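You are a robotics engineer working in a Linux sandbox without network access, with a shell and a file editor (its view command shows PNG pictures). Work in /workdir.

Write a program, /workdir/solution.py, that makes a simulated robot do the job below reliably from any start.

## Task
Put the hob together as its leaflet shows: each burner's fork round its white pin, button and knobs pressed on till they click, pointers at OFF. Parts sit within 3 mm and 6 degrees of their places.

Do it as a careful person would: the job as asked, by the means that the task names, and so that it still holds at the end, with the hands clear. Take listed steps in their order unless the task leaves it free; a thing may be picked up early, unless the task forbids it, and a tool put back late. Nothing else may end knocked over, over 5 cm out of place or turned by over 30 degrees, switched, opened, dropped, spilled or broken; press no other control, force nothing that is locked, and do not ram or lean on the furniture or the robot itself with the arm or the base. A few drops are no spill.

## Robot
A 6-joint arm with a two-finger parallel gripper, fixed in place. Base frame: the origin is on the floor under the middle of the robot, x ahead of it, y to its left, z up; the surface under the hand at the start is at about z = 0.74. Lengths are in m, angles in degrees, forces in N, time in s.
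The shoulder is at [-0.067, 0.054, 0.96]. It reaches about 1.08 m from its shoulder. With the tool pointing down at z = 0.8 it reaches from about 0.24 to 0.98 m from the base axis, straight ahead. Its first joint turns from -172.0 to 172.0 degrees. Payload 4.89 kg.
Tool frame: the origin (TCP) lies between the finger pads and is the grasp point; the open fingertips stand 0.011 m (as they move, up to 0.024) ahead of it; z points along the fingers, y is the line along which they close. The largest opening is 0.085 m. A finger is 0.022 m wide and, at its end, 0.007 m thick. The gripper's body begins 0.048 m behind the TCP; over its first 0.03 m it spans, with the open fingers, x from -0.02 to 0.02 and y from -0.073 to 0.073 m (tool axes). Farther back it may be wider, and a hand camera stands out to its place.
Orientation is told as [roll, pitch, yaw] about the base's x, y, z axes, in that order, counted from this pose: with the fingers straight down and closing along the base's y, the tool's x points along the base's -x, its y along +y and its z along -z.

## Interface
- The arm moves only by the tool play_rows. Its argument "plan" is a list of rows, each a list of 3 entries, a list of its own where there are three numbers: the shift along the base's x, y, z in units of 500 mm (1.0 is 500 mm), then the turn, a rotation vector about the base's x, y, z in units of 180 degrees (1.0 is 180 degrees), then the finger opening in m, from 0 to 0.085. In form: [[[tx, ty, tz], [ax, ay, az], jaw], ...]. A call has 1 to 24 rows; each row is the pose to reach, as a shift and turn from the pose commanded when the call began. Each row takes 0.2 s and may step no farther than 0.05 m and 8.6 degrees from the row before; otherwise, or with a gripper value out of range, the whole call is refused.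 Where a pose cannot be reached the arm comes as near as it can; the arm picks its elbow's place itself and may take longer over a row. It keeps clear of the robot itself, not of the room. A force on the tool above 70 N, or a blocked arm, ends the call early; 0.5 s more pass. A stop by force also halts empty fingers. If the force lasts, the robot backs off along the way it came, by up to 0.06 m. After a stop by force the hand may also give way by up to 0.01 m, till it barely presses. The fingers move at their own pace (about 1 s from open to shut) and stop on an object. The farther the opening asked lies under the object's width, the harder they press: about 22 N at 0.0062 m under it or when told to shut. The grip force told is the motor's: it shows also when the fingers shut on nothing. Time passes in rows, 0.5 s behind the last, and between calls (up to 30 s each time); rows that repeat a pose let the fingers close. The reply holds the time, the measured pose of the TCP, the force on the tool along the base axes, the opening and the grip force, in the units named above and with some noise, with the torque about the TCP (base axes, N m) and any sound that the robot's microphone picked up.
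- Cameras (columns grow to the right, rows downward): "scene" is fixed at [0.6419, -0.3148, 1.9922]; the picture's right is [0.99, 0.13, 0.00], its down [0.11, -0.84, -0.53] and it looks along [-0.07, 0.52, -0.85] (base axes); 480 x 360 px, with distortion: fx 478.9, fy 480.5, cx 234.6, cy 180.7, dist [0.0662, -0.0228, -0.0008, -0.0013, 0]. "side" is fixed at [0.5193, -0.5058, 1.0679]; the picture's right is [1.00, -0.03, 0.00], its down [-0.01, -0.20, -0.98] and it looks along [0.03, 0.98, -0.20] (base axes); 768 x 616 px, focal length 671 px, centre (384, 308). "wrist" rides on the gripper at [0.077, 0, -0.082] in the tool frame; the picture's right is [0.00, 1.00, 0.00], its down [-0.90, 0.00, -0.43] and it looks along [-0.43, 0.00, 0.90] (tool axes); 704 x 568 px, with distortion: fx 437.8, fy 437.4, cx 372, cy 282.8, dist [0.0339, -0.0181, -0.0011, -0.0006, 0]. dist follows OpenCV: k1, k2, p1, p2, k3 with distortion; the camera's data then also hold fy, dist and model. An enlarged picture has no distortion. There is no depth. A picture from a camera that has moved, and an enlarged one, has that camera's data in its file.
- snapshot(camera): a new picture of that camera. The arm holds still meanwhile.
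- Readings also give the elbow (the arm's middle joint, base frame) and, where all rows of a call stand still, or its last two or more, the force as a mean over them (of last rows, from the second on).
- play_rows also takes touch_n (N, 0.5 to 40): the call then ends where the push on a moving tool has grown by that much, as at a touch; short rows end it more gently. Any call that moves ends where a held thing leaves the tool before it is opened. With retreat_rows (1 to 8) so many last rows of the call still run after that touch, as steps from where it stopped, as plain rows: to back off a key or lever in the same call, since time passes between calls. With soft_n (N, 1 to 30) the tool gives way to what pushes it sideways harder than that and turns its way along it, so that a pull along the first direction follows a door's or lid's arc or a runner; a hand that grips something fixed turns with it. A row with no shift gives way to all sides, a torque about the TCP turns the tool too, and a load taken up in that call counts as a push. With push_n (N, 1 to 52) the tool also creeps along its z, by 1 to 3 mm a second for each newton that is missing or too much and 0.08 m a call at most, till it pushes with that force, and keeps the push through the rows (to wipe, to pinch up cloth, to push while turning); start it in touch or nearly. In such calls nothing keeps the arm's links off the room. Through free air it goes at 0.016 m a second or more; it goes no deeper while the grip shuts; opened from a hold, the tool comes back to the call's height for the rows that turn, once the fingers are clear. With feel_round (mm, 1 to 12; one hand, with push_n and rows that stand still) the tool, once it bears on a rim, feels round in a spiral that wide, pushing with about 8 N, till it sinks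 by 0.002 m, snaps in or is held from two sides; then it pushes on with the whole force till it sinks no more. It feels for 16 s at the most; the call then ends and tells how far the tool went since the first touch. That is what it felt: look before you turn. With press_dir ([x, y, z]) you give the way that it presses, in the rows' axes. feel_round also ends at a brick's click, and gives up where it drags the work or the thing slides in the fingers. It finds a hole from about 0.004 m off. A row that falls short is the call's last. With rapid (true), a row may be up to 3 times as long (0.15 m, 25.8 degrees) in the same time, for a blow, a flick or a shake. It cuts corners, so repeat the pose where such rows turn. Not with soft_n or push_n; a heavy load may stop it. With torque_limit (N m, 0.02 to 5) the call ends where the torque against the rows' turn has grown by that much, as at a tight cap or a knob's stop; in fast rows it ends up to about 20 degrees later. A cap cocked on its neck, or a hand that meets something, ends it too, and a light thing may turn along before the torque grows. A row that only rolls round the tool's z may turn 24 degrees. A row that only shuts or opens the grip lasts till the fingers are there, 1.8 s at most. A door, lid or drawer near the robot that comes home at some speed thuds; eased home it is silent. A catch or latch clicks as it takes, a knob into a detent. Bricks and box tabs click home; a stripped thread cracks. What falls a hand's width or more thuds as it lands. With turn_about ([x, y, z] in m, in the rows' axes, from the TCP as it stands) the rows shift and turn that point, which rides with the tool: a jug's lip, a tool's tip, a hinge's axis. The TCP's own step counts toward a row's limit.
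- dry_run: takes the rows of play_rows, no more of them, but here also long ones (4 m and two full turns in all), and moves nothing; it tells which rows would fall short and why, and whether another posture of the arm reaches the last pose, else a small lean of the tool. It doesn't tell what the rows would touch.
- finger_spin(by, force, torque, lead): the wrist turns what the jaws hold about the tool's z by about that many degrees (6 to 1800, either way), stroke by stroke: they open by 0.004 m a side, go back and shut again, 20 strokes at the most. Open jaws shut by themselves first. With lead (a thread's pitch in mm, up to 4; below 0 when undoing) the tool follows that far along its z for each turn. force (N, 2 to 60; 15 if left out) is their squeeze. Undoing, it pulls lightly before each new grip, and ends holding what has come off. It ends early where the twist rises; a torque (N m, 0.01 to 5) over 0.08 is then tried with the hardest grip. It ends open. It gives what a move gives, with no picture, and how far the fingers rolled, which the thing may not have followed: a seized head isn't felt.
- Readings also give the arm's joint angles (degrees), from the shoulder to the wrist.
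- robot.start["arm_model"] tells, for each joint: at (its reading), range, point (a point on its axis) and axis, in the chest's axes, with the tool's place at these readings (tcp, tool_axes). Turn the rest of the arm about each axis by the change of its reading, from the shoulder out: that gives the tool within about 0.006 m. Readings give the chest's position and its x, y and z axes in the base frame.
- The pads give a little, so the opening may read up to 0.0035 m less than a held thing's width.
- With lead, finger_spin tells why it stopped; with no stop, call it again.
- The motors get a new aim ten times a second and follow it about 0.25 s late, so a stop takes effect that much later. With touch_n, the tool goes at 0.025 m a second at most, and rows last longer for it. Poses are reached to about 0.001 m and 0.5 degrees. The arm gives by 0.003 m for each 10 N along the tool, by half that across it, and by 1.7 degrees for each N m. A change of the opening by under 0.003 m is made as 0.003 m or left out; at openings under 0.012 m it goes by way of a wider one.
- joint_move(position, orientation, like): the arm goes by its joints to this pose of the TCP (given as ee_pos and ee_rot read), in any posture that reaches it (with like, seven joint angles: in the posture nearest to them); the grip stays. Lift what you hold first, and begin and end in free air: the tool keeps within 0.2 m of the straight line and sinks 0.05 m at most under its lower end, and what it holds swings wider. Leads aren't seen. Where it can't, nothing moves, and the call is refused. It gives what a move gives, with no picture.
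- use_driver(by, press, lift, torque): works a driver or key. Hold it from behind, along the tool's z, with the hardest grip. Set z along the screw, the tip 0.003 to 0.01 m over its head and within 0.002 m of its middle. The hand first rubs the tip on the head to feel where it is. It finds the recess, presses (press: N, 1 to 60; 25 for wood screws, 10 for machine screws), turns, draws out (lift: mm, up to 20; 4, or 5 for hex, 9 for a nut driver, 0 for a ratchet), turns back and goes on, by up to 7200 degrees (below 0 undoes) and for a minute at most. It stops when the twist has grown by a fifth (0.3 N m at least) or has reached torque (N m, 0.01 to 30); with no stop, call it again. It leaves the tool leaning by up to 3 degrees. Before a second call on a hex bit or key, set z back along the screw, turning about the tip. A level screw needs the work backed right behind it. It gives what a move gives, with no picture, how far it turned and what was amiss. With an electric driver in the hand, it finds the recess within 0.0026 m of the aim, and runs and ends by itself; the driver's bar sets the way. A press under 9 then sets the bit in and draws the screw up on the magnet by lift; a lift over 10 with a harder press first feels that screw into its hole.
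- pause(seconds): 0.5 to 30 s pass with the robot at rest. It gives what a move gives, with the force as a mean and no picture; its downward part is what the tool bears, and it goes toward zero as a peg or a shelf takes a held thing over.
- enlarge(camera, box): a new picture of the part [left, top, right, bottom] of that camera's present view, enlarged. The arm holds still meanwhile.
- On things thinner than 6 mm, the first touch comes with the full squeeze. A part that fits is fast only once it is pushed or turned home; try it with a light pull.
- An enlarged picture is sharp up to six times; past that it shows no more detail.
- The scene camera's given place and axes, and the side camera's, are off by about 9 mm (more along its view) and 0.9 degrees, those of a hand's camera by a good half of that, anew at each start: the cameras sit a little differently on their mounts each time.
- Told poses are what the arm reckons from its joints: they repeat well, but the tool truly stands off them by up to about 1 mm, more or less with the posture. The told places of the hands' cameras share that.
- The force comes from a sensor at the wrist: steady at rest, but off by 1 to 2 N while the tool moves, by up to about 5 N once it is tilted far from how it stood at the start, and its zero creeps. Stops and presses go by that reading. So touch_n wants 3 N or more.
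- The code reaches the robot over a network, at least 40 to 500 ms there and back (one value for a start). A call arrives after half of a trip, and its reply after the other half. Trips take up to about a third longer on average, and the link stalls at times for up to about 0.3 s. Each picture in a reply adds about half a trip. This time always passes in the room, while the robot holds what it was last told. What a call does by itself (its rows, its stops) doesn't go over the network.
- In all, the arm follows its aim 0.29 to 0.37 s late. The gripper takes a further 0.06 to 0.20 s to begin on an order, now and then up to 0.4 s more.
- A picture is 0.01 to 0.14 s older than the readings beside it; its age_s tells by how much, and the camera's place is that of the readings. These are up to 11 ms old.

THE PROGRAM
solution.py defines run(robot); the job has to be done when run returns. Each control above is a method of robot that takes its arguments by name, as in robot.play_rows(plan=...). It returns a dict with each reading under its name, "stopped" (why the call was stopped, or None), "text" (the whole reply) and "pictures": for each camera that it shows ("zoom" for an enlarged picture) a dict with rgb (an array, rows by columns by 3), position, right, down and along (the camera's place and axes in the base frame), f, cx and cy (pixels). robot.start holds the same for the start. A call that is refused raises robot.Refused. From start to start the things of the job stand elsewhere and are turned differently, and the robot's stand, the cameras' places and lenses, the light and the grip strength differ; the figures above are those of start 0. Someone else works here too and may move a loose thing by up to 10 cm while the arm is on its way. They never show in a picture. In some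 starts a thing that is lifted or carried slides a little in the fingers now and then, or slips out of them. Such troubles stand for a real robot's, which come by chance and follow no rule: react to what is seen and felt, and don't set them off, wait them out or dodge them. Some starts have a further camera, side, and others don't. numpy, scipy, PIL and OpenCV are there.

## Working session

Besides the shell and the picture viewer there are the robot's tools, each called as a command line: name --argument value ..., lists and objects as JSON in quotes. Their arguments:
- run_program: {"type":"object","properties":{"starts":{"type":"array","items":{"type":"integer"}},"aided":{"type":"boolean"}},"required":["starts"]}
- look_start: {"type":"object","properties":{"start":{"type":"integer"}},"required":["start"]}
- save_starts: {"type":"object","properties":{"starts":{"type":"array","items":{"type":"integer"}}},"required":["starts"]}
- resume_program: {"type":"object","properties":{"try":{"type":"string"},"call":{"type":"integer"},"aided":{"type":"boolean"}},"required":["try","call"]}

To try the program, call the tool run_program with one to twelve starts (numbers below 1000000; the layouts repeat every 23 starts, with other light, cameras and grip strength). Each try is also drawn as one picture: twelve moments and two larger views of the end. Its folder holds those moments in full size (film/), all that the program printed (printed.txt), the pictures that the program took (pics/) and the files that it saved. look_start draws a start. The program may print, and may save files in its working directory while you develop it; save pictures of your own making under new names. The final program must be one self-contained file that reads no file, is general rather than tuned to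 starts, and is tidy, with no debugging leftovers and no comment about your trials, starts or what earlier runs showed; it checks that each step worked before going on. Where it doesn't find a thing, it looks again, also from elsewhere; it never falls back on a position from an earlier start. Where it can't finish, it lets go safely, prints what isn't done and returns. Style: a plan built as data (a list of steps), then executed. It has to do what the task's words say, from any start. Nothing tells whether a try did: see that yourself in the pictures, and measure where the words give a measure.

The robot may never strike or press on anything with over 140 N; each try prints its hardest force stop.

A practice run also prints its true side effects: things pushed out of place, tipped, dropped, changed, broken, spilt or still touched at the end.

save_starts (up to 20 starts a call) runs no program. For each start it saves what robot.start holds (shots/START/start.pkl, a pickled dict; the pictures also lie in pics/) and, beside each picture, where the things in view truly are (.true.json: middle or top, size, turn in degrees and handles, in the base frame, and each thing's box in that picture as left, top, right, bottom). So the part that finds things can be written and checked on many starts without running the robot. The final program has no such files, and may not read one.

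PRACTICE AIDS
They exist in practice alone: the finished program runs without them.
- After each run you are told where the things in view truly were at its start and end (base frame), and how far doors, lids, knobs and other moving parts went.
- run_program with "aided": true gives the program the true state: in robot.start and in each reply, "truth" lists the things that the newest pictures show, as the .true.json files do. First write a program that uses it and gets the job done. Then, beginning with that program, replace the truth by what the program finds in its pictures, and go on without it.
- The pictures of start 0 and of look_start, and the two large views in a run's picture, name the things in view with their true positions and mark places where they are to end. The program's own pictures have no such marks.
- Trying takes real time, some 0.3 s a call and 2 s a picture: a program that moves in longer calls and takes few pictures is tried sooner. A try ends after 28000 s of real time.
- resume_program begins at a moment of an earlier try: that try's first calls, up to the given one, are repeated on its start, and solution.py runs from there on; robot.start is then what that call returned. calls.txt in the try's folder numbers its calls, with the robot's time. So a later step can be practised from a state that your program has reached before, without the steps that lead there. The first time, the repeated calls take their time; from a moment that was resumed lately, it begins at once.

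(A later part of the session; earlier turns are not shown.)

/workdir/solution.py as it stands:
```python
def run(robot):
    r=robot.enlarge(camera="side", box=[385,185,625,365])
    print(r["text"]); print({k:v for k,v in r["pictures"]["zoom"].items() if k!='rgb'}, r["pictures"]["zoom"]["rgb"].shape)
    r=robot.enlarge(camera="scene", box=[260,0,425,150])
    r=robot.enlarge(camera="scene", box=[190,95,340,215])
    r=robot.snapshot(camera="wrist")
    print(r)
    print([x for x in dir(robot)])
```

View /workdir/pics/m0.png

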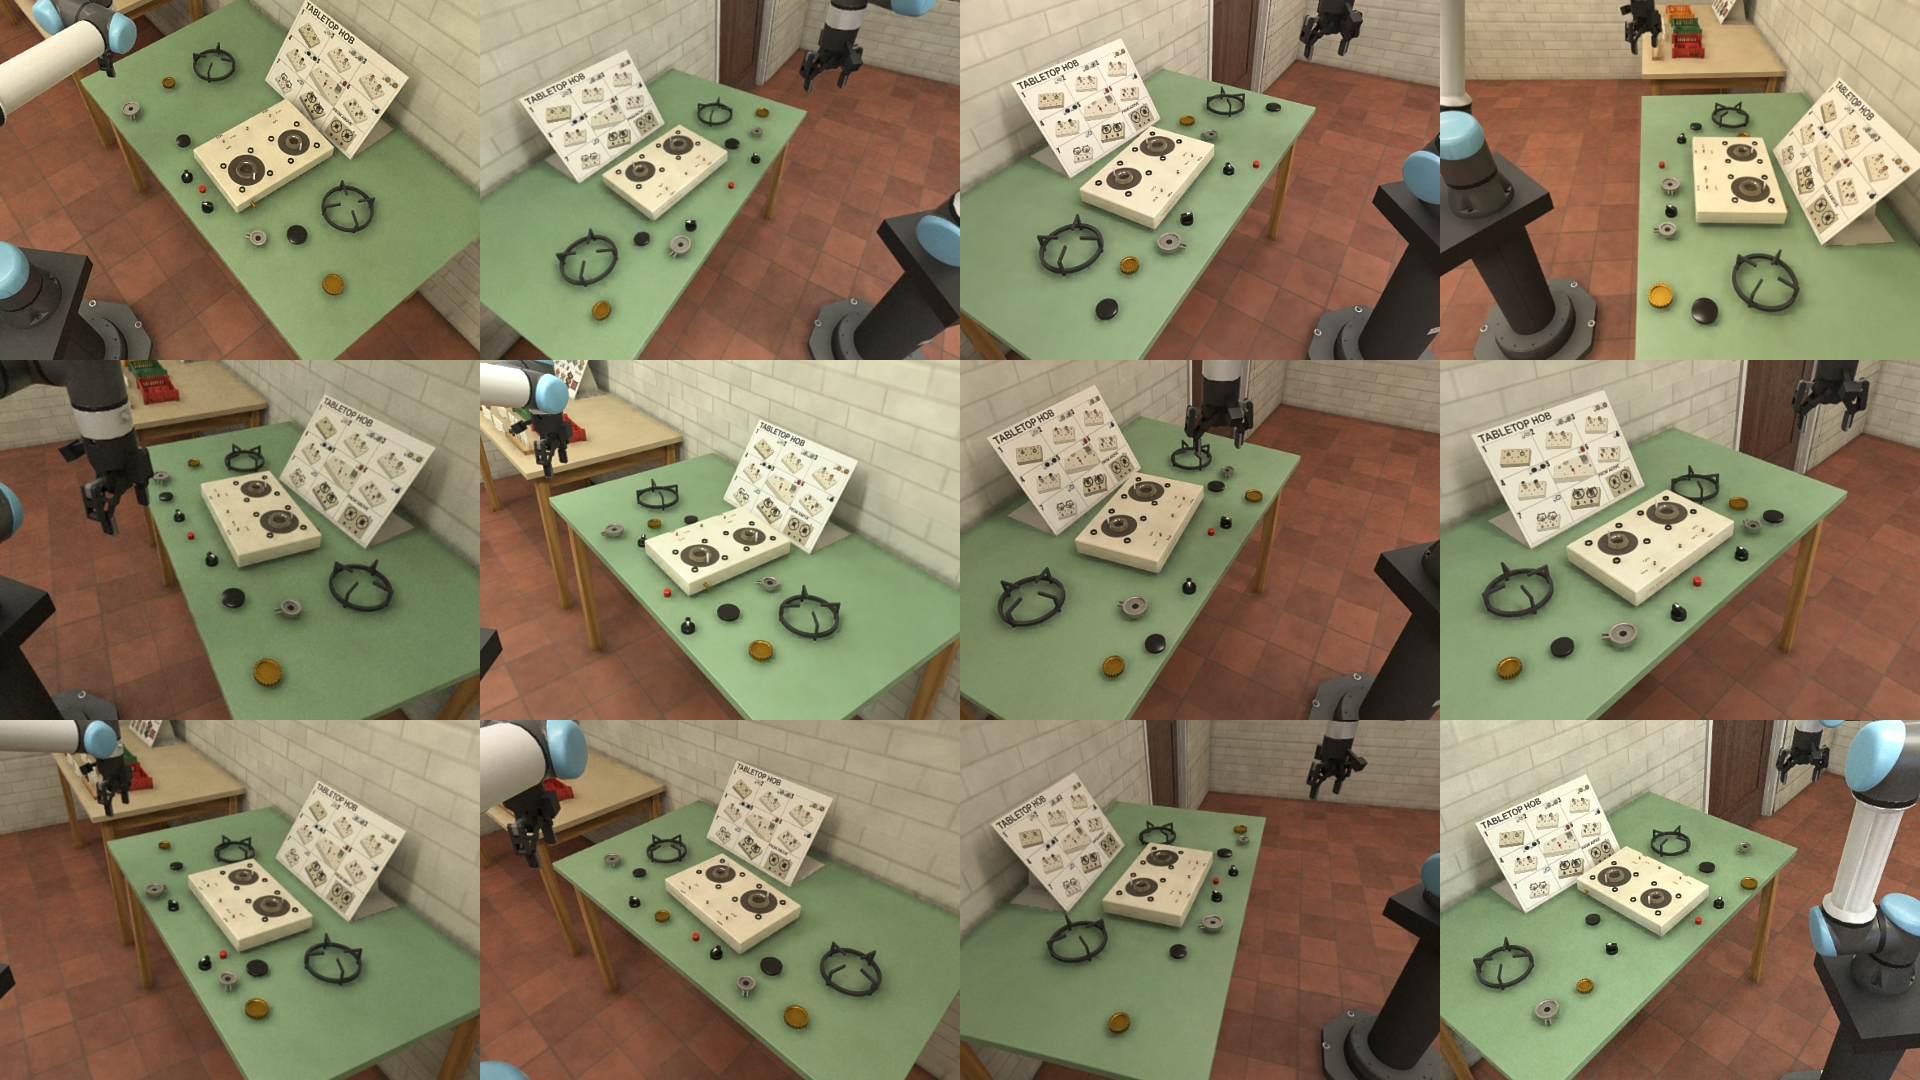

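View /workdir/pics/m1.png

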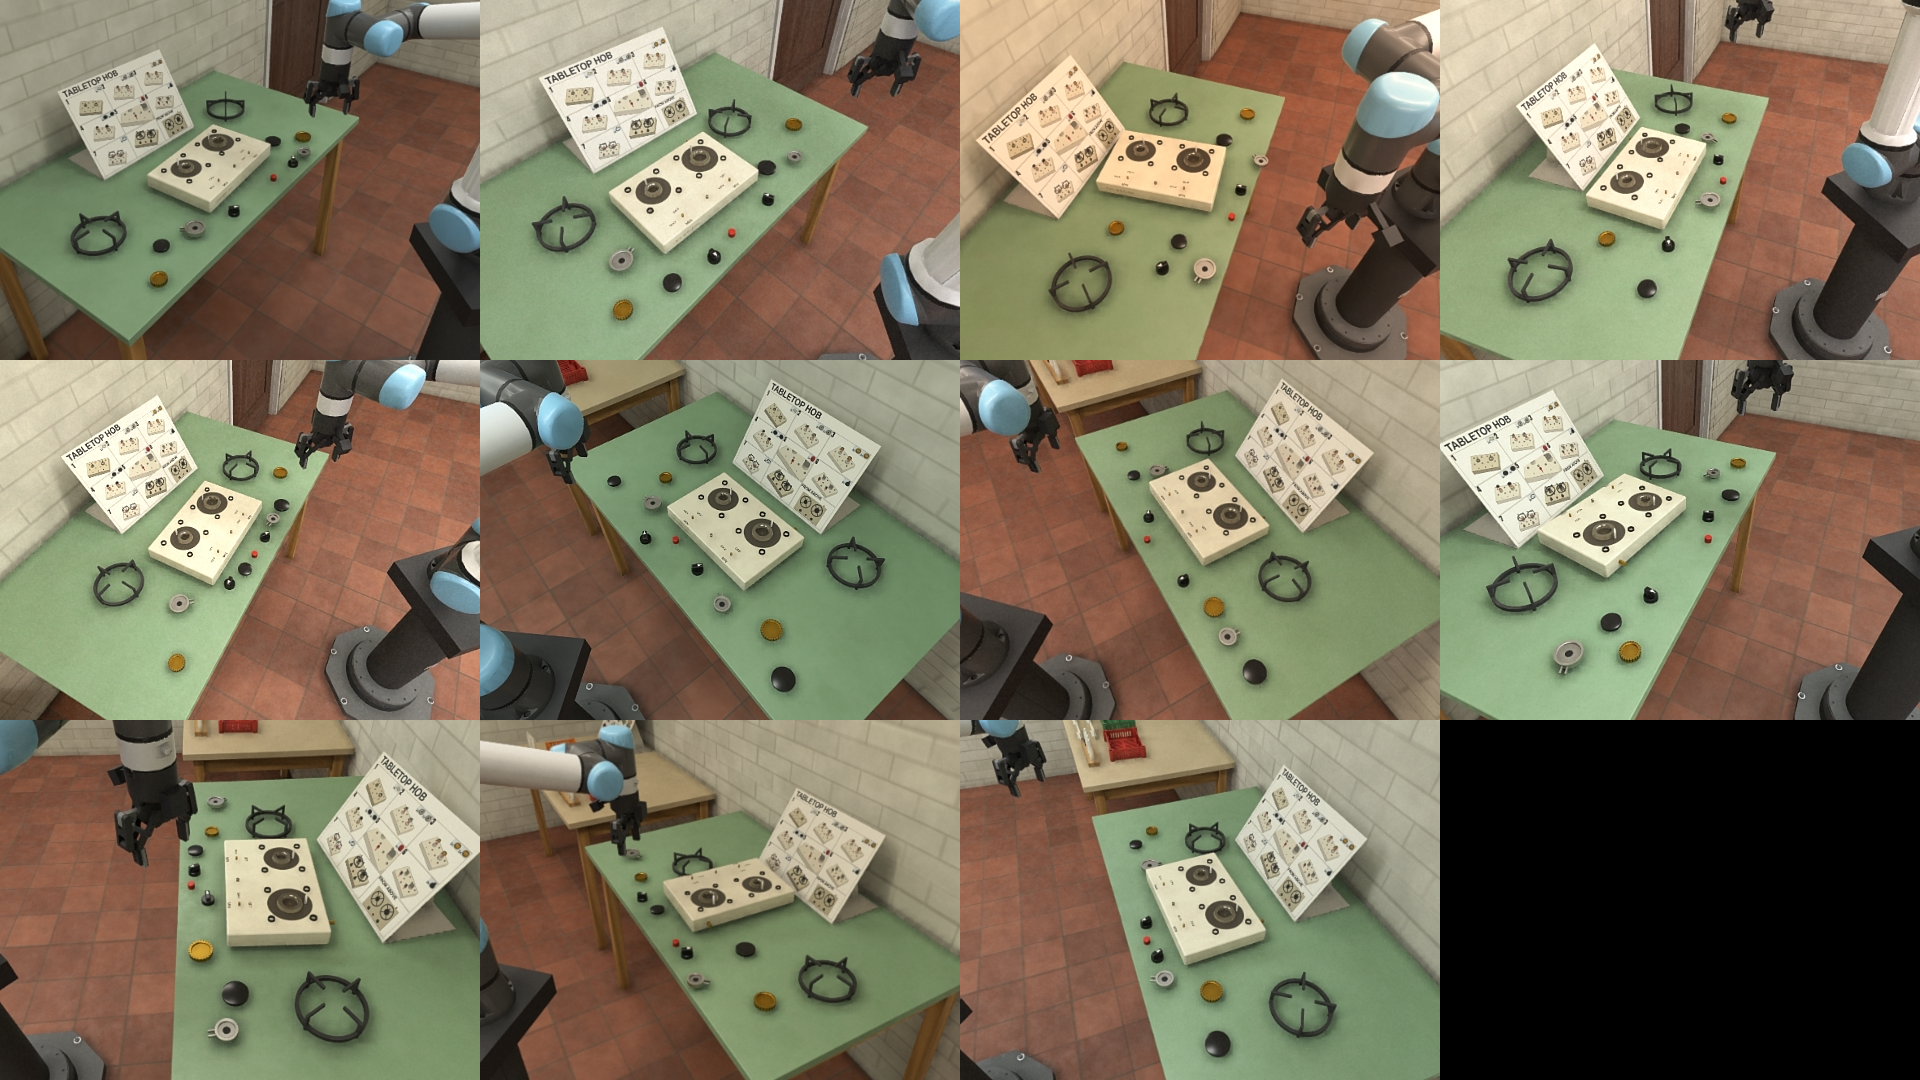

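```bash
cd /workdir; python3 -c "
import pickle,json,numpy as np,cv2,glob
from collections import defaultdict
D=defaultdict(list)
img=np.full((1300,1300,3),255,np.uint8)
cols={'hob knob':(0,0,0),'igniter button':(0,0,255),'pan support':(255,0,0),'tabletop hob':(0,160,0)}
for s in range(23):
    t=json.load(open(f'shots/{s}/pics/000_scene.true.json'))['things']
    md=9
    for x in t:
        D[x['name']].append(x['centre']+x['size']+[x['yaw'],x['tilt'],np.hypot(x['centre'][0]-0.06,x['centre'][1])])
        cv2.circle(img,(int(100+x['centre'][0]*1000),int(1200-x['centre'][1]*1000)),4,cols.get(x['name'],(0,160,255)),-1)
    P=[x for x in t if 'tabletop' not in x['name']]
    h=[x for x in t if 'tabletop' in x['name']][0]
    a=np.radians(h['yaw']);R=np.array([[np.cos(a),np.sin(a)],[-np.sin(a),np.cos(a)]])
    g=[]
    for x in P:
        q=np.abs(R@(np.array(x['centre'][:2])-h['centre'][:2]))-[.18,.13]
        g.append((round(np.linalg.norm(np.maximum(q,0))-x['size'][0]/2,3),x['name']))
    gg=[]
    for i,x in enumerate(P):
        for y in P[:i]:
            gg.append((round(np.linalg.norm(np.array(x['centre'][:2])-y['centre'][:2])-x['size'][0]/2-y['size'][0]/2,3),x['name'],y['name']))
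    print(s,min(g),min(gg))
np.set_printoptions(suppress=True,precision=3,linewidth=200)
for k,v in D.items():
    v=np.array(v);print(k,len(v),v.min(0),v.max(0))
cv2.imwrite('pics/lay.png',cv2.resize(img,(650,650),interpolation=cv2.INTER_AREA))
" | sed 's/np.float64//g'
```

```text
0 ((0.03), 'igniter button') ((0.035), 'igniter button', 'hob knob')
1 ((0.042), 'small burner cap') ((0.038), 'hob knob', 'large burner base')
2 ((0.035), 'hob knob') ((0.047), 'hob knob', 'large burner base')
3 ((0.045), 'hob knob') ((0.037), 'hob knob', 'small burner base')
4 ((0.038), 'hob knob') ((0.061), 'large burner base', 'small burner cap')
5 ((0.028), 'igniter button') ((0.06), 'pan support', 'small burner base')
6 ((0.047), 'large burner cap') ((0.032), 'igniter button', 'hob knob')
7 ((0.035), 'igniter button') ((0.035), 'large burner cap', 'small burner base')
8 ((0.03), 'igniter button') ((0.032), 'igniter button', 'hob knob')
9 ((0.026), 'hob knob') ((0.046), 'large burner cap', 'small burner base')
10 ((0.029), 'igniter button') ((0.043), 'large flame ring', 'small burner base')
11 ((0.027), 'hob knob') ((0.066), 'large burner base', 'small flame ring')
12 ((0.034), 'hob knob') ((0.032), 'hob knob', 'small burner base')
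13 ((0.031), 'large burner cap') ((0.052), 'large burner cap', 'small burner base')
14 ((0.03), 'large burner cap') ((0.05), 'hob knob', 'small burner cap')
15 ((0.03), 'hob knob') ((0.063), 'large burner cap', 'small burner base')
16 ((0.022), 'hob knob') ((0.032), 'hob knob', 'small burner cap')
17 ((0.029), 'igniter button') ((0.066), 'igniter button', 'hob knob')
18 ((0.038), 'hob knob') ((0.04), 'large burner base', 'small burner cap')
19 ((0.035), 'hob knob') ((0.045), 'small burner cap', 'small flame ring')
20 ((0.029), 'hob knob') ((0.034), 'igniter button', 'hob knob')
21 ((0.029), 'small burner cap') ((0.029), 'igniter button', 'hob knob')
22 ((0.026), 'large burner base') ((0.035), 'igniter button', 'hob knob')
tabletop hob 23 [   0.412    0.531    0.783    0.36     0.26     0.086 -138.       0.       0.697] [  0.631   0.713   0.783   0.36    0.26    0.086 125.      0.      0.863]
small burner base 23 [   0.411    0.197    0.751    0.046    0.06     0.022 -159.       0.       0.47 ] [  0.752   0.483   0.751   0.046   0.06    0.022 173.      0.      0.827]
small flame ring 23 [   0.058    0.632    0.748    0.044    0.044    0.016 -166.       0.       0.647] [  0.374   0.944   0.748   0.044   0.044   0.016 180.      0.      0.95 ]
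small burner cap 23 [   0.004    0.525    0.747    0.046    0.046    0.014 -179.       0.       0.571] [  0.483   0.868   0.747   0.046   0.046   0.014 174.      0.      0.87 ]
pan support 46 [   0.183    0.309    0.766    0.145    0.145    0.053 -171.       0.       0.75 ] [  0.939   0.984   0.766   0.145   0.145   0.053 175.      0.      1.032]
large burner base 23 [  -0.004    0.408    0.751    0.058    0.072    0.022 -169.       0.       0.507] [  0.367   0.935   0.751   0.058   0.072   0.022 177.      0.      0.936]
large flame ring 23 [   0.425    0.123    0.748    0.056    0.056    0.016 -161.       0.       0.513] [  0.819   0.534   0.748   0.056   0.056   0.016 177.      0.      0.829]
large burner cap 23 [   0.502    0.102    0.747    0.058    0.058    0.014 -175.       0.       0.572] [  0.731   0.442   0.747   0.058   0.058   0.014 140.      0.      0.761]
hob knob 46 [   0.107    0.256    0.753    0.035    0.035    0.027 -175.       0.       0.496] [  0.595   0.75    0.753   0.035   0.035   0.027 175.      0.      0.76 ]
igniter button 23 [   0.246    0.374    0.748    0.02     0.02     0.017 -151.       0.       0.463] [  0.629   0.582   0.748   0.02    0.02    0.017 158.      0.      0.684]
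```

```bash
cd /workdir; mkdir -p dev; python3 -c "
import pickle,json,numpy as np
for s in range(23):
    d=pickle.load(open(f'shots/{s}/start.pkl','rb'))
    m=d['arm_model']
    t=json.load(open(f'shots/{s}/pics/000_scene.true.json'))['things']
    print(s,m['point'][0],m['at'],[round(float(np.hypot(x['centre'][0]-m['point'][0][0],x['centre'][1]-m['point'][0][1])),3) for x in t if 'pan' in x['name'] or 'table' in x['name']], d['pictures']['wrist']['cx'],d['pictures']['wrist']['dist'],d['pictures']['scene']['f'])
"
cat > dev/base.py <<'E'
import numpy as np, cv2, pickle
from scipy.spatial.transform import Rotation as Rot
R0=np.diag([-1.,1,-1])
def rz(a): return Rot.from_euler('z',a,degrees=True).as_matrix()
def ry(a): return Rot.from_euler('y',a,degrees=True).as_matrix()
def tool(yaw,tilt=0): return rz(yaw)@ry(-tilt)@R0
def pose(r): return np.array(r['ee_pos']),Rot.from_euler('xyz',r['ee_rot'],degrees=True).as_matrix()@R0
class Arm:
    def __init__(s,robot):
        s.r=robot; s.last=robot.start; s.p,s.R=pose(robot.start); s.jaw=0.085; s.log=[]
    def go(s,p=None,R=None,jaw=None,step=0.04,hold=1,show=False,**kw):
        p=s.p if p is None else np.array(p,float); R=s.R if R is None else R
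        if jaw is not None: s.jaw=jaw
        while True:
            d=p-s.p; w=Rot.from_matrix(R@s.R.T).as_rotvec()
            n=max(1,int(np.ceil(np.linalg.norm(d)/step)),int(np.ceil(np.degrees(np.linalg.norm(w))/8)))
            m=min(n,24-hold)
            fr=[(i+1)/n for i in range(m)]; fr+=[fr[-1]]*hold
            r=s.r.play_rows(plan=[[list(map(float,d*f/0.5)),list(map(float,w*f/np.pi)),float(s.jaw)] for f in fr],**kw)
            s.last=r
            if show or r['stopped']: print(r['text'].replace('\n',' | '), 'PICS',list(r.get('pictures',{})))
            if r['stopped']:
                s.p,s.R=pose(r); return r
            s.p=s.p+d*fr[-1]; s.R=Rot.from_rotvec(w*fr[-1]).as_matrix()@s.R
            if m==n: return r
    def snap(s,tag,box=None):
        r=s.r.snapshot(camera='wrist') if box is None else s.r.enlarge(camera='wrist',box=box)
        pic=r['pictures']['wrist' if box is None else 'zoom']
        s.log.append((tag,pic,pose(s.last)))
        cv2.imwrite(f'v_{tag}.png',pic['rgb'][:,:,::-1])
        return pic
    def view(s,pt,yaw,dist,tilt=0):
        R=tool(yaw,tilt); al=R@np.array([-0.43,0,0.903]); c=np.array(pt)-al*dist
        return s.go(c-R@np.array([0.077,0,-0.082]),R)
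E
cat > dev/e1.py <<'E'
def run(robot):
    a=Arm(robot); T={}
    r=robot.snapshot(camera='scene')
    for t in robot.start['truth']: T.setdefault(t['name'],[]).append(t)
    h=T['tabletop hob'][0]; c=np.array(h['centre']); H=rz(h['yaw'])
    a.go([0.35,0.4,1.05],tool(45),show=True)
    a.view(c,45,0.42); print(a.last['text']); a.snap('hob')
    a.view(c,45,0.42,-25); a.snap('hobtop')
    for n,q in (('knobL',[-0.085,-0.085,0]),('btn',[0,-0.085,0]),('knobR',[0.085,-0.085,0]),('bL',[-0.085,0.03,0]),('bR',[0.085,0.03,0])):
        a.view(c+H@q,45,0.22,-10); a.snap(n); a.snap(n+'z',[372-88,283-71,372+88,283+71] if n[0]!='b' or n=='btn' else [372-176,283-142,372+176,283+142])
    a.go(a.p+[0,0,0.1])
    for n in ('hob knob','igniter button','small burner base','large burner cap','large flame ring','pan support'):
        t=T[n][-1]
        a.view(t['centre'],20,0.22 if 'pan' not in n else 0.3,10); a.snap(n.replace(' ','_'),[372-88,283-71,372+88,283+71] if 'pan' not in n else [372-176,283-142,372+176,283+142])
    pickle.dump(a.log,open('log.pkl','wb'))
E
cat dev/base.py dev/e1.py > solution.py
```

```text
0 [0.06, 0.0, 0.0] [66.77, 15.16, 0.0, 87.59, 102.76, 90.02, 66.75] [0.757, 0.956, 0.881] 372.0 [ 0.0339 -0.0181 -0.0011 -0.0006  0.    ] 478.9
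1 [0.06, 0.0, 0.0] [22.29, -9.84, 0.0, 103.52, 93.66, 89.99, 22.3] [0.863, 0.978, 0.905] 372.0 [ 0.0339 -0.0181 -0.0011 -0.0006  0.    ] 325.5
2 [0.06, 0.0, 0.0] [16.95, -15.86, 0.0, 111.76, 96.06, 90.05, 17.0] [0.798, 0.948, 0.797] 372.0 [ 0.0339 -0.0181 -0.0011 -0.0006  0.    ] 374.7
3 [0.06, 0.0, 0.0] [80.1, 20.23, 0.0, 82.68, 102.71, 89.55, 80.24] [0.714, 0.897, 0.75] 372.0 [ 0.0339 -0.0181 -0.0011 -0.0006  0.    ] 347.5
4 [0.06, 0.0, 0.0] [5.11, -17.14, 0.0, 115.85, 99.05, 90.14, 5.0] [0.762, 0.968, 0.882] 372.0 [ 0.0339 -0.0181 -0.0011 -0.0006  0.    ] 383.2
5 [0.06, 0.0, 0.0] [64.04, 5.98, 0.0, 102.52, 108.55, 89.98, 64.02] [0.789, 0.914, 0.871] 372.0 [ 0.0339 -0.0181 -0.0011 -0.0006  0.    ] 478.9
6 [0.06, 0.0, 0.0] [47.94, 11.41, 0.0, 89.12, 100.47, 89.9, 47.97] [0.815, 1.008, 0.879] 372.0 [ 0.0339 -0.0181 -0.0011 -0.0006  0.    ] 399.0
7 [0.06, 0.0, 0.0] [20.11, 3.33, 0.0, 95.74, 99.21, 90.03, 20.04] [0.82, 1.016, 0.918] 372.0 [ 0.0339 -0.0181 -0.0011 -0.0006  0.    ] 460.5
8 [0.06, 0.0, 0.0] [59.9, 15.52, 0.0, 88.05, 103.56, 89.98, 59.9] [0.841, 1.004, 0.959] 372.0 [ 0.0339 -0.0181 -0.0011 -0.0006  0.    ] 478.9
9 [0.06, 0.0, 0.0] [79.43, -7.1, 0.0, 103.63, 96.66, 90.17, 79.5] [0.784, 0.992, 0.764] 372.0 [ 0.0339 -0.0181 -0.0011 -0.0006  0.    ] 379.3
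10 [0.06, 0.0, 0.0] [7.38, -13.03, 0.0, 118.29, 105.29, 90.01, 7.34] [0.845, 1.032, 0.99] 372.0 [ 0.0339 -0.0181 -0.0011 -0.0006  0.    ] 350.9
11 [0.06, 0.0, 0.0] [-3.8, 0.99, 0.0, 95.81, 96.83, 89.97, -3.77] [0.744, 0.997, 0.857] 372.0 [ 0.0339 -0.0181 -0.0011 -0.0006  0.    ] 478.9
12 [0.06, 0.0, 0.0] [26.89, -4.11, 0.0, 110.91, 106.75, 89.97, 26.88] [0.816, 1.005, 1.03] 372.0 [ 0.0339 -0.0181 -0.0011 -0.0006  0.    ] 478.9
13 [0.06, 0.0, 0.0] [-3.16, -2.55, 0.0, 107.06, 104.49, 90.07, -3.11] [0.726, 0.947, 0.842] 372.0 [ 0.0339 -0.0181 -0.0011 -0.0006  0.    ] 367.6
14 [0.06, 0.0, 0.0] [87.39, 0.87, 0.0, 96.01, 96.97, 90.03, 87.38] [0.756, 0.966, 0.862] 372.0 [ 0.0339 -0.0181 -0.0011 -0.0006  0.    ] 370.7
15 [0.06, 0.0, 0.0] [6.9, 5.01, 0.0, 94.73, 99.76, 90.01, 6.89] [0.697, 0.969, 0.801] 372.0 [ 0.0339 -0.0181 -0.0011 -0.0006  0.    ] 379.9
16 [0.06, 0.0, 0.0] [28.7, -6.35, 0.0, 107.28, 100.92, 89.92, 28.63] [0.771, 0.995, 0.825] 372.0 [ 0.0339 -0.0181 -0.0011 -0.0006  0.    ] 330.6
17 [0.06, 0.0, 0.0] [63.72, -9.73, 0.0, 109.03, 99.25, 90.03, 63.66] [0.699, 0.933, 0.903] 372.0 [ 0.0339 -0.0181 -0.0011 -0.0006  0.    ] 378.4
18 [0.06, 0.0, 0.0] [67.32, -10.85, 0.0, 113.33, 102.49, 89.92, 67.36] [0.743, 1.012, 0.803] 372.0 [ 0.0339 -0.0181 -0.0011 -0.0006  0.    ] 345.0
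19 [0.06, 0.0, 0.0] [27.73, 0.49, 0.0, 100.66, 101.14, 90.0, 27.72] [0.828, 1.013, 0.862] 372.0 [ 0.0339 -0.0181 -0.0011 -0.0006  0.    ] 385.8
20 [0.06, 0.0, 0.0] [31.26, 2.44, 0.0, 96.1, 98.46, 90.05, 31.25] [0.799, 0.958, 0.839] 372.0 [ 0.0339 -0.0181 -0.0011 -0.0006  0.    ] 406.5
21 [0.06, 0.0, 0.0] [48.27, -3.0, 0.0, 110.11, 107.1, 90.06, 48.2] [0.774, 0.846, 0.84] 372.0 [ 0.0339 -0.0181 -0.0011 -0.0006  0.    ] 478.9
22 [0.06, 0.0, 0.0] [79.73, 14.06, 0.0, 85.74, 99.84, 89.97, 79.75] [0.819, 1.025, 0.941] 372.0 [ 0.0339 -0.0181 -0.0011 -0.0006  0.    ] 377.0
```

run_program --starts '[3]' --aided true

```text
start 3: the program ran to its end; ended at 36 s after 34 calls; force stops 0; side effects: none; picture: runs/004_start3/film.png
truly, at the start (base frame, m): tabletop hob middle [0.491, 0.569, 0.783], turned -49.0 degrees; small burner base middle [0.468, 0.268, 0.751], turned 131.0 degrees; small flame ring middle [0.374, 0.794, 0.748], turned 174.0 degrees; small burner cap middle [0.196, 0.738, 0.747], turned -160.0 degrees; pan support middle [0.26, 0.874, 0.766], turned 47.0 degrees; large burner base middle [0.361, 0.408, 0.751], turned -137.0 degrees; large flame ring middle [0.59, 0.123, 0.748], turned 91.0 degrees; large burner cap middle [0.684, 0.161, 0.747], turned 18.0 degrees; pan support middle [0.743, 0.309, 0.766], turned -40.0 degrees; hob knob middle [0.214, 0.633, 0.753], turned -156.0 degrees; hob knob middle [0.43, 0.336, 0.753], turned 97.0 degrees; igniter button middle [0.263, 0.475, 0.748], turned 7.0 degrees
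truly, at the end (base frame, m): tabletop hob middle [0.491, 0.569, 0.783], turned -49.0 degrees; small burner base middle [0.468, 0.268, 0.751], turned 131.0 degrees; small flame ring middle [0.374, 0.794, 0.748], turned 174.0 degrees; small burner cap middle [0.196, 0.738, 0.747], turned -160.0 degrees; pan support middle [0.26, 0.874, 0.766], turned 47.0 degrees; large burner base middle [0.361, 0.408, 0.751], turned -137.0 degrees; large flame ring middle [0.59, 0.123, 0.748], turned 91.0 degrees; large burner cap middle [0.684, 0.161, 0.747], turned 18.0 degrees; pan support middle [0.743, 0.309, 0.766], turned -40.0 degrees; hob knob middle [0.214, 0.633, 0.753], turned -156.0 degrees; hob knob middle [0.43, 0.336, 0.753], turned 97.0 degrees; igniter button middle [0.263, 0.475, 0.748], turned 7.0 degrees
clock: 3.1 | ee_pos: [0.3501, 0.3998, 1.0503] | ee_rot: [-0.1, -0.1, 44.9] | force: [-1.6, 0.0, 0.5] | ft_torque: [-0.02, -0.24, 0.01] | gripper_width: 0.0853 | grasp_force: 0.1 | joint angles: [38.3, -0.8, 0.0, 104.5, 103.8, 90.1, -6.6] | elbow: [0.051, 0.0019, 1.385] | joints allow a turn about the tool's z of: [180.0, -160.0] | chest position: [-0.0001, -0.0001, 0.9599] | chest axes: [[1.0, -0.0001, 0.0], [0.0001, 1.0, 0.0], [0.0, 0.0, 1.0]] PICS []
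clock: 4.9
ee_pos: [0.417, 0.4957, 1.0806]
ee_rot: [-0.2, 0.0, 44.9]
force: [-1.3, 0.0, 0.1]
ft_torque: [-0.01, -0.19, 0.0]
gripper_width: 0.0853
grasp_force: 0.1
joint angles: [41.6, 14.6, 0.0, 82.6, 97.2, 90.2, -3.3]
elbow: [0.1349, 0.0762, 1.3711]
joints allow a turn about the tool's z of: [170.0, -170.0]
chest position: [-0.0001, -0.0001, 0.9599]
chest axes: [[1.0, 0.0, 0.0], [0.0, 1.0, 0.0], [0.0, 0.0, 1.0]]
```

```bash
cd /workdir; ls runs/004_start3; cat > dev/mont.py <<'E'
import sys,cv2,numpy as np
out=sys.argv[1]; cols=int(sys.argv[2]); w=int(sys.argv[3]); fs=sys.argv[4:]
ims=[]
for f in fs:
    im=cv2.imread(f); h=int(w*0.807); im=cv2.resize(im,(w,h),interpolation=cv2.INTER_AREA)
    cv2.putText(im,f.split('/')[-1][:-4],(3,14),0,0.5,(0,255,255),1); ims.append(im)
while len(ims)%cols: ims.append(ims[0]*0)
cv2.imwrite(out,np.vstack([np.hstack(ims[i:i+cols]) for i in range(0,len(ims),cols)]))
E
cd runs/004_start3; python3 ../../dev/mont.py ../../pics/a.png 3 600 v_hob.png v_hobtop.png v_knobLz.png v_btnz.png v_bLz.png v_bRz.png;  python3 ../../dev/mont.py ../../pics/b.png 3 600 v_hob_knob.png v_ign*.png v_small*.png v_large*.png v_pan*.png
```

```text
calls.txt
film
film.png
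log.pkl
pics
printed.txt
solution.py
v_bL.png
v_bLz.png
v_bR.png
v_bRz.png
v_btn.png
v_btnz.png
v_hob.png
v_hob_knob.png
v_hobtop.png
v_igniter_button.png
v_knobL.png
v_knobLz.png
v_knobR.png
v_knobRz.png
v_large_burner_cap.png
v_large_flame_ring.png
v_pan_support.png
v_small_burner_base.png
```

View /workdir/pics/a.png

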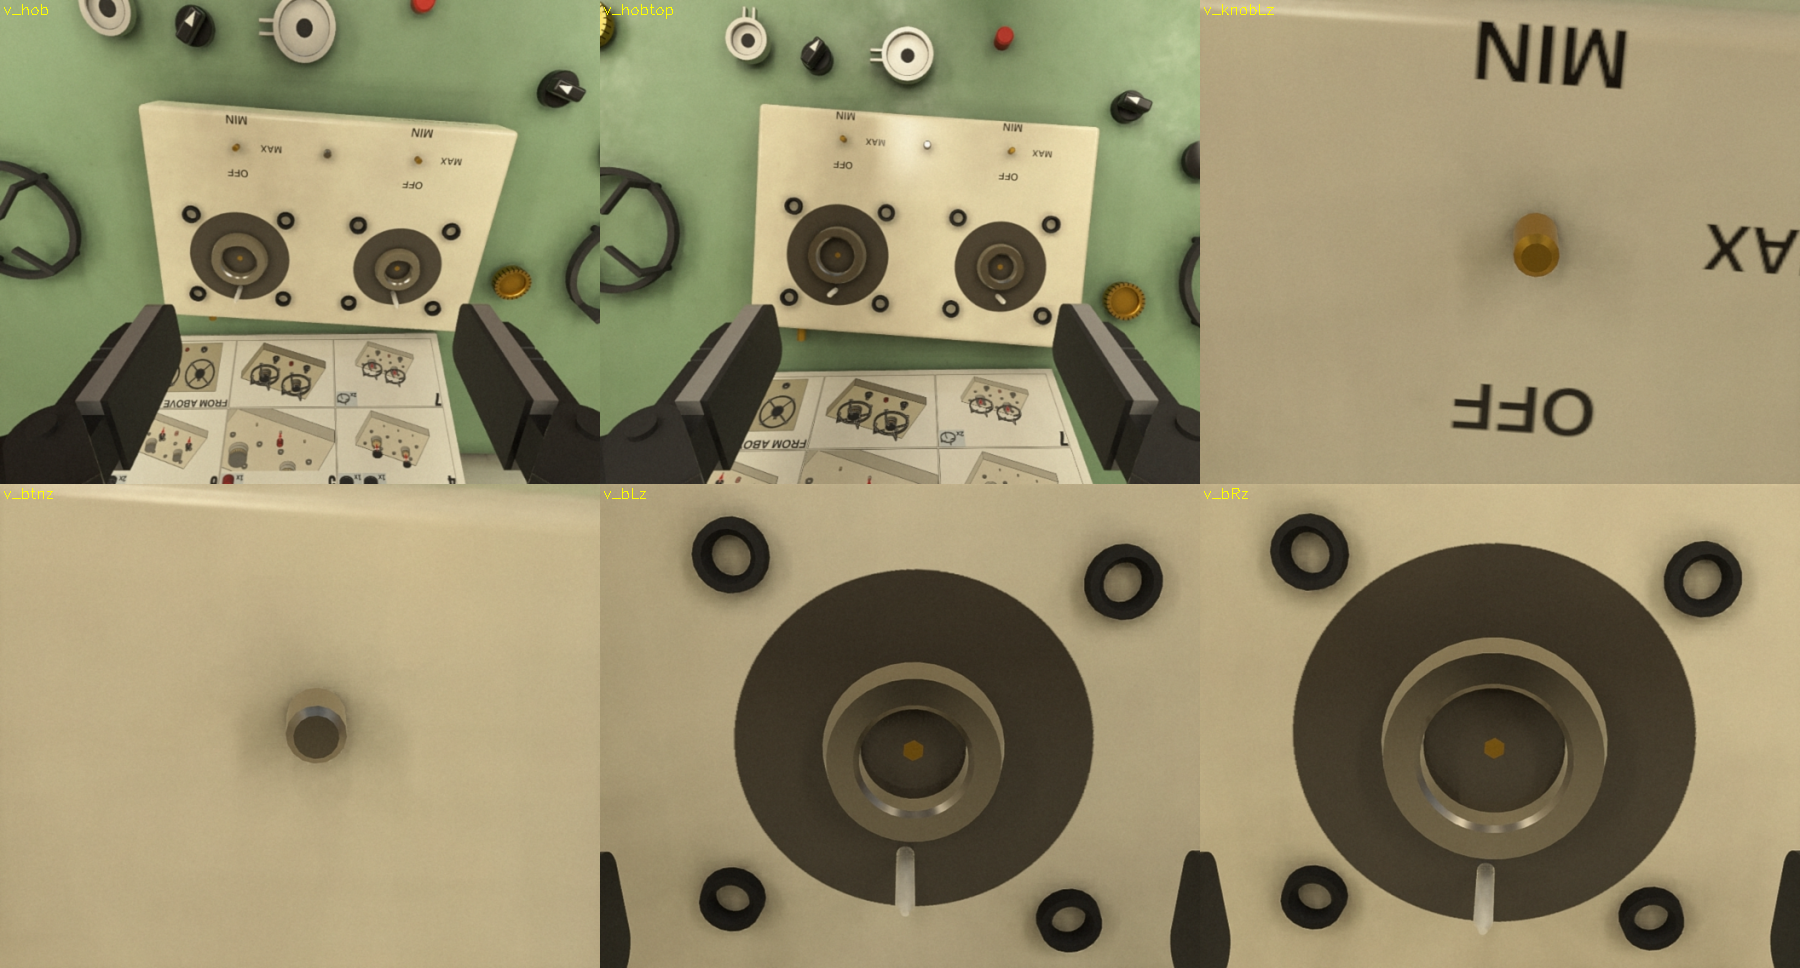

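View /workdir/pics/b.png

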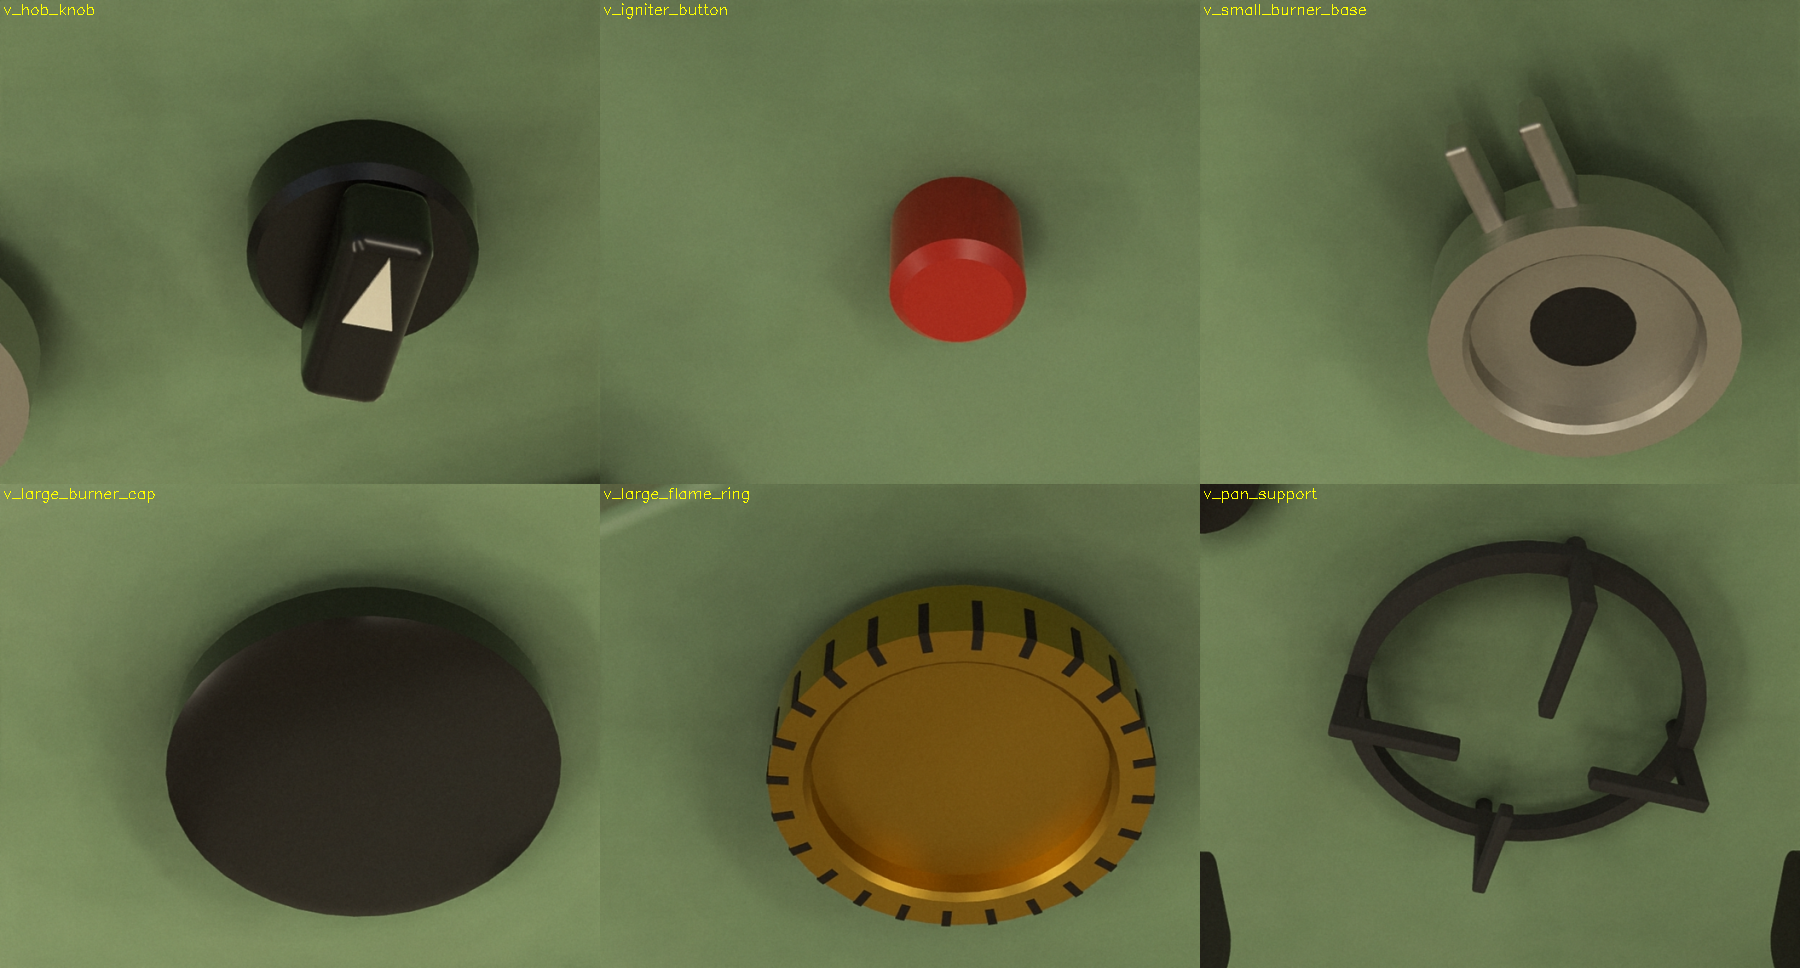

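```bash
cd /workdir; cat > dev/e2.py <<'E'
def proj(pic,P):
    d=np.array(P)-pic['position']; z=d@pic['along']
    return pic['cx']+pic['f']*(d@pic['right'])/z, pic['cy']+pic['f']*(d@pic['down'])/z
def run(robot):
    a=Arm(robot); T={}
    for t in robot.start['truth']: T.setdefault(t['name'],[]).append(t)
    h=T['tabletop hob'][0]; c=np.array(h['centre']); H=rz(h['yaw'])
    a.go([0.35,0.4,1.05],tool(45))
    L=c+H@[0,0.25,0.07]
    a.view(L,43,0.36,15); a.snap('leaf'); a.snap('leafz',[372-176,283-200,372+176,283+84]); a.snap('leafz2',[372-330,283-200,372+22,283+84])
    a.go([0.35,0.4,1.05],tool(45))
    # low views
    for n,i,yaw in (('hob knob',1,45),('igniter button',0,45),('small burner base',0,45),('large burner base',0,45),('large flame ring',0,20),('large burner cap',0,20),('pan support',1,0)):
        t=T[n][i]
        a.view(t['centre'],yaw,0.26 if 'pan' not in n else 0.3,48); a.snap(n.replace(' ','_'),[372-70,283-57,372+70,283+57] if 'pan' not in n else [372-140,283-113,372+140,283+113])
    a.go(a.p+[0,0,0.1])
    for n,q in (('knobL',[-0.085,-0.085,0]),('bL',[-0.085,0.03,0.01]),('bR',[0.085,0.03,0.01])):
        a.view(c+H@q,45,0.3,40); a.snap(n+'z',[372-140,283-113,372+140,283+113])
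    pickle.dump(a.log,open('log.pkl','wb'))
E
cat dev/base.py dev/e2.py > solution.py
```

```text
(no output)
```

run_program --starts '[3]' --aided true

```text
start 3: the program ran to its end; ended at 32 s after 27 calls; force stops 0; side effects: none; picture: runs/005_start3/film.png
truly, at the start (base frame, m): tabletop hob middle [0.491, 0.569, 0.783], turned -49.0 degrees; small burner base middle [0.468, 0.268, 0.751], turned 131.0 degrees; small flame ring middle [0.374, 0.794, 0.748], turned 174.0 degrees; small burner cap middle [0.196, 0.738, 0.747], turned -160.0 degrees; pan support middle [0.26, 0.874, 0.766], turned 47.0 degrees; large burner base middle [0.361, 0.408, 0.751], turned -137.0 degrees; large flame ring middle [0.59, 0.123, 0.748], turned 91.0 degrees; large burner cap middle [0.684, 0.161, 0.747], turned 18.0 degrees; pan support middle [0.743, 0.309, 0.766], turned -40.0 degrees; hob knob middle [0.214, 0.633, 0.753], turned -156.0 degrees; hob knob middle [0.43, 0.336, 0.753], turned 97.0 degrees; igniter button middle [0.263, 0.475, 0.748], turned 7.0 degrees
truly, at the end (base frame, m): tabletop hob middle [0.491, 0.569, 0.783], turned -49.0 degrees; small burner base middle [0.468, 0.268, 0.751], turned 131.0 degrees; small flame ring middle [0.374, 0.794, 0.748], turned 174.0 degrees; small burner cap middle [0.196, 0.738, 0.747], turned -160.0 degrees; pan support middle [0.26, 0.874, 0.766], turned 47.0 degrees; large burner base middle [0.361, 0.408, 0.751], turned -137.0 degrees; large flame ring middle [0.59, 0.123, 0.748], turned 91.0 degrees; large burner cap middle [0.684, 0.161, 0.747], turned 18.0 degrees; pan support middle [0.743, 0.309, 0.766], turned -40.0 degrees; hob knob middle [0.214, 0.633,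 0.753], turned -156.0 degrees; hob knob middle [0.43, 0.336, 0.753], turned 97.0 degrees; igniter button middle [0.263, 0.475, 0.748], turned 7.0 degrees; hob leaflet middle [0.711, 0.722, 0.873], turned -44.0 degrees
```

```bash
cd /workdir/runs/005_start3; python3 ../../dev/mont.py ../../pics/a.png 3 600 v_leaf*.png v_knobLz.png v_bLz.png v_bRz.png;  python3 ../../dev/mont.py ../../pics/b.png 4 500 v_hob_knob.png v_ign*.png v_small*.png v_large*.png v_pan*.png
```

```text
(no output)
```

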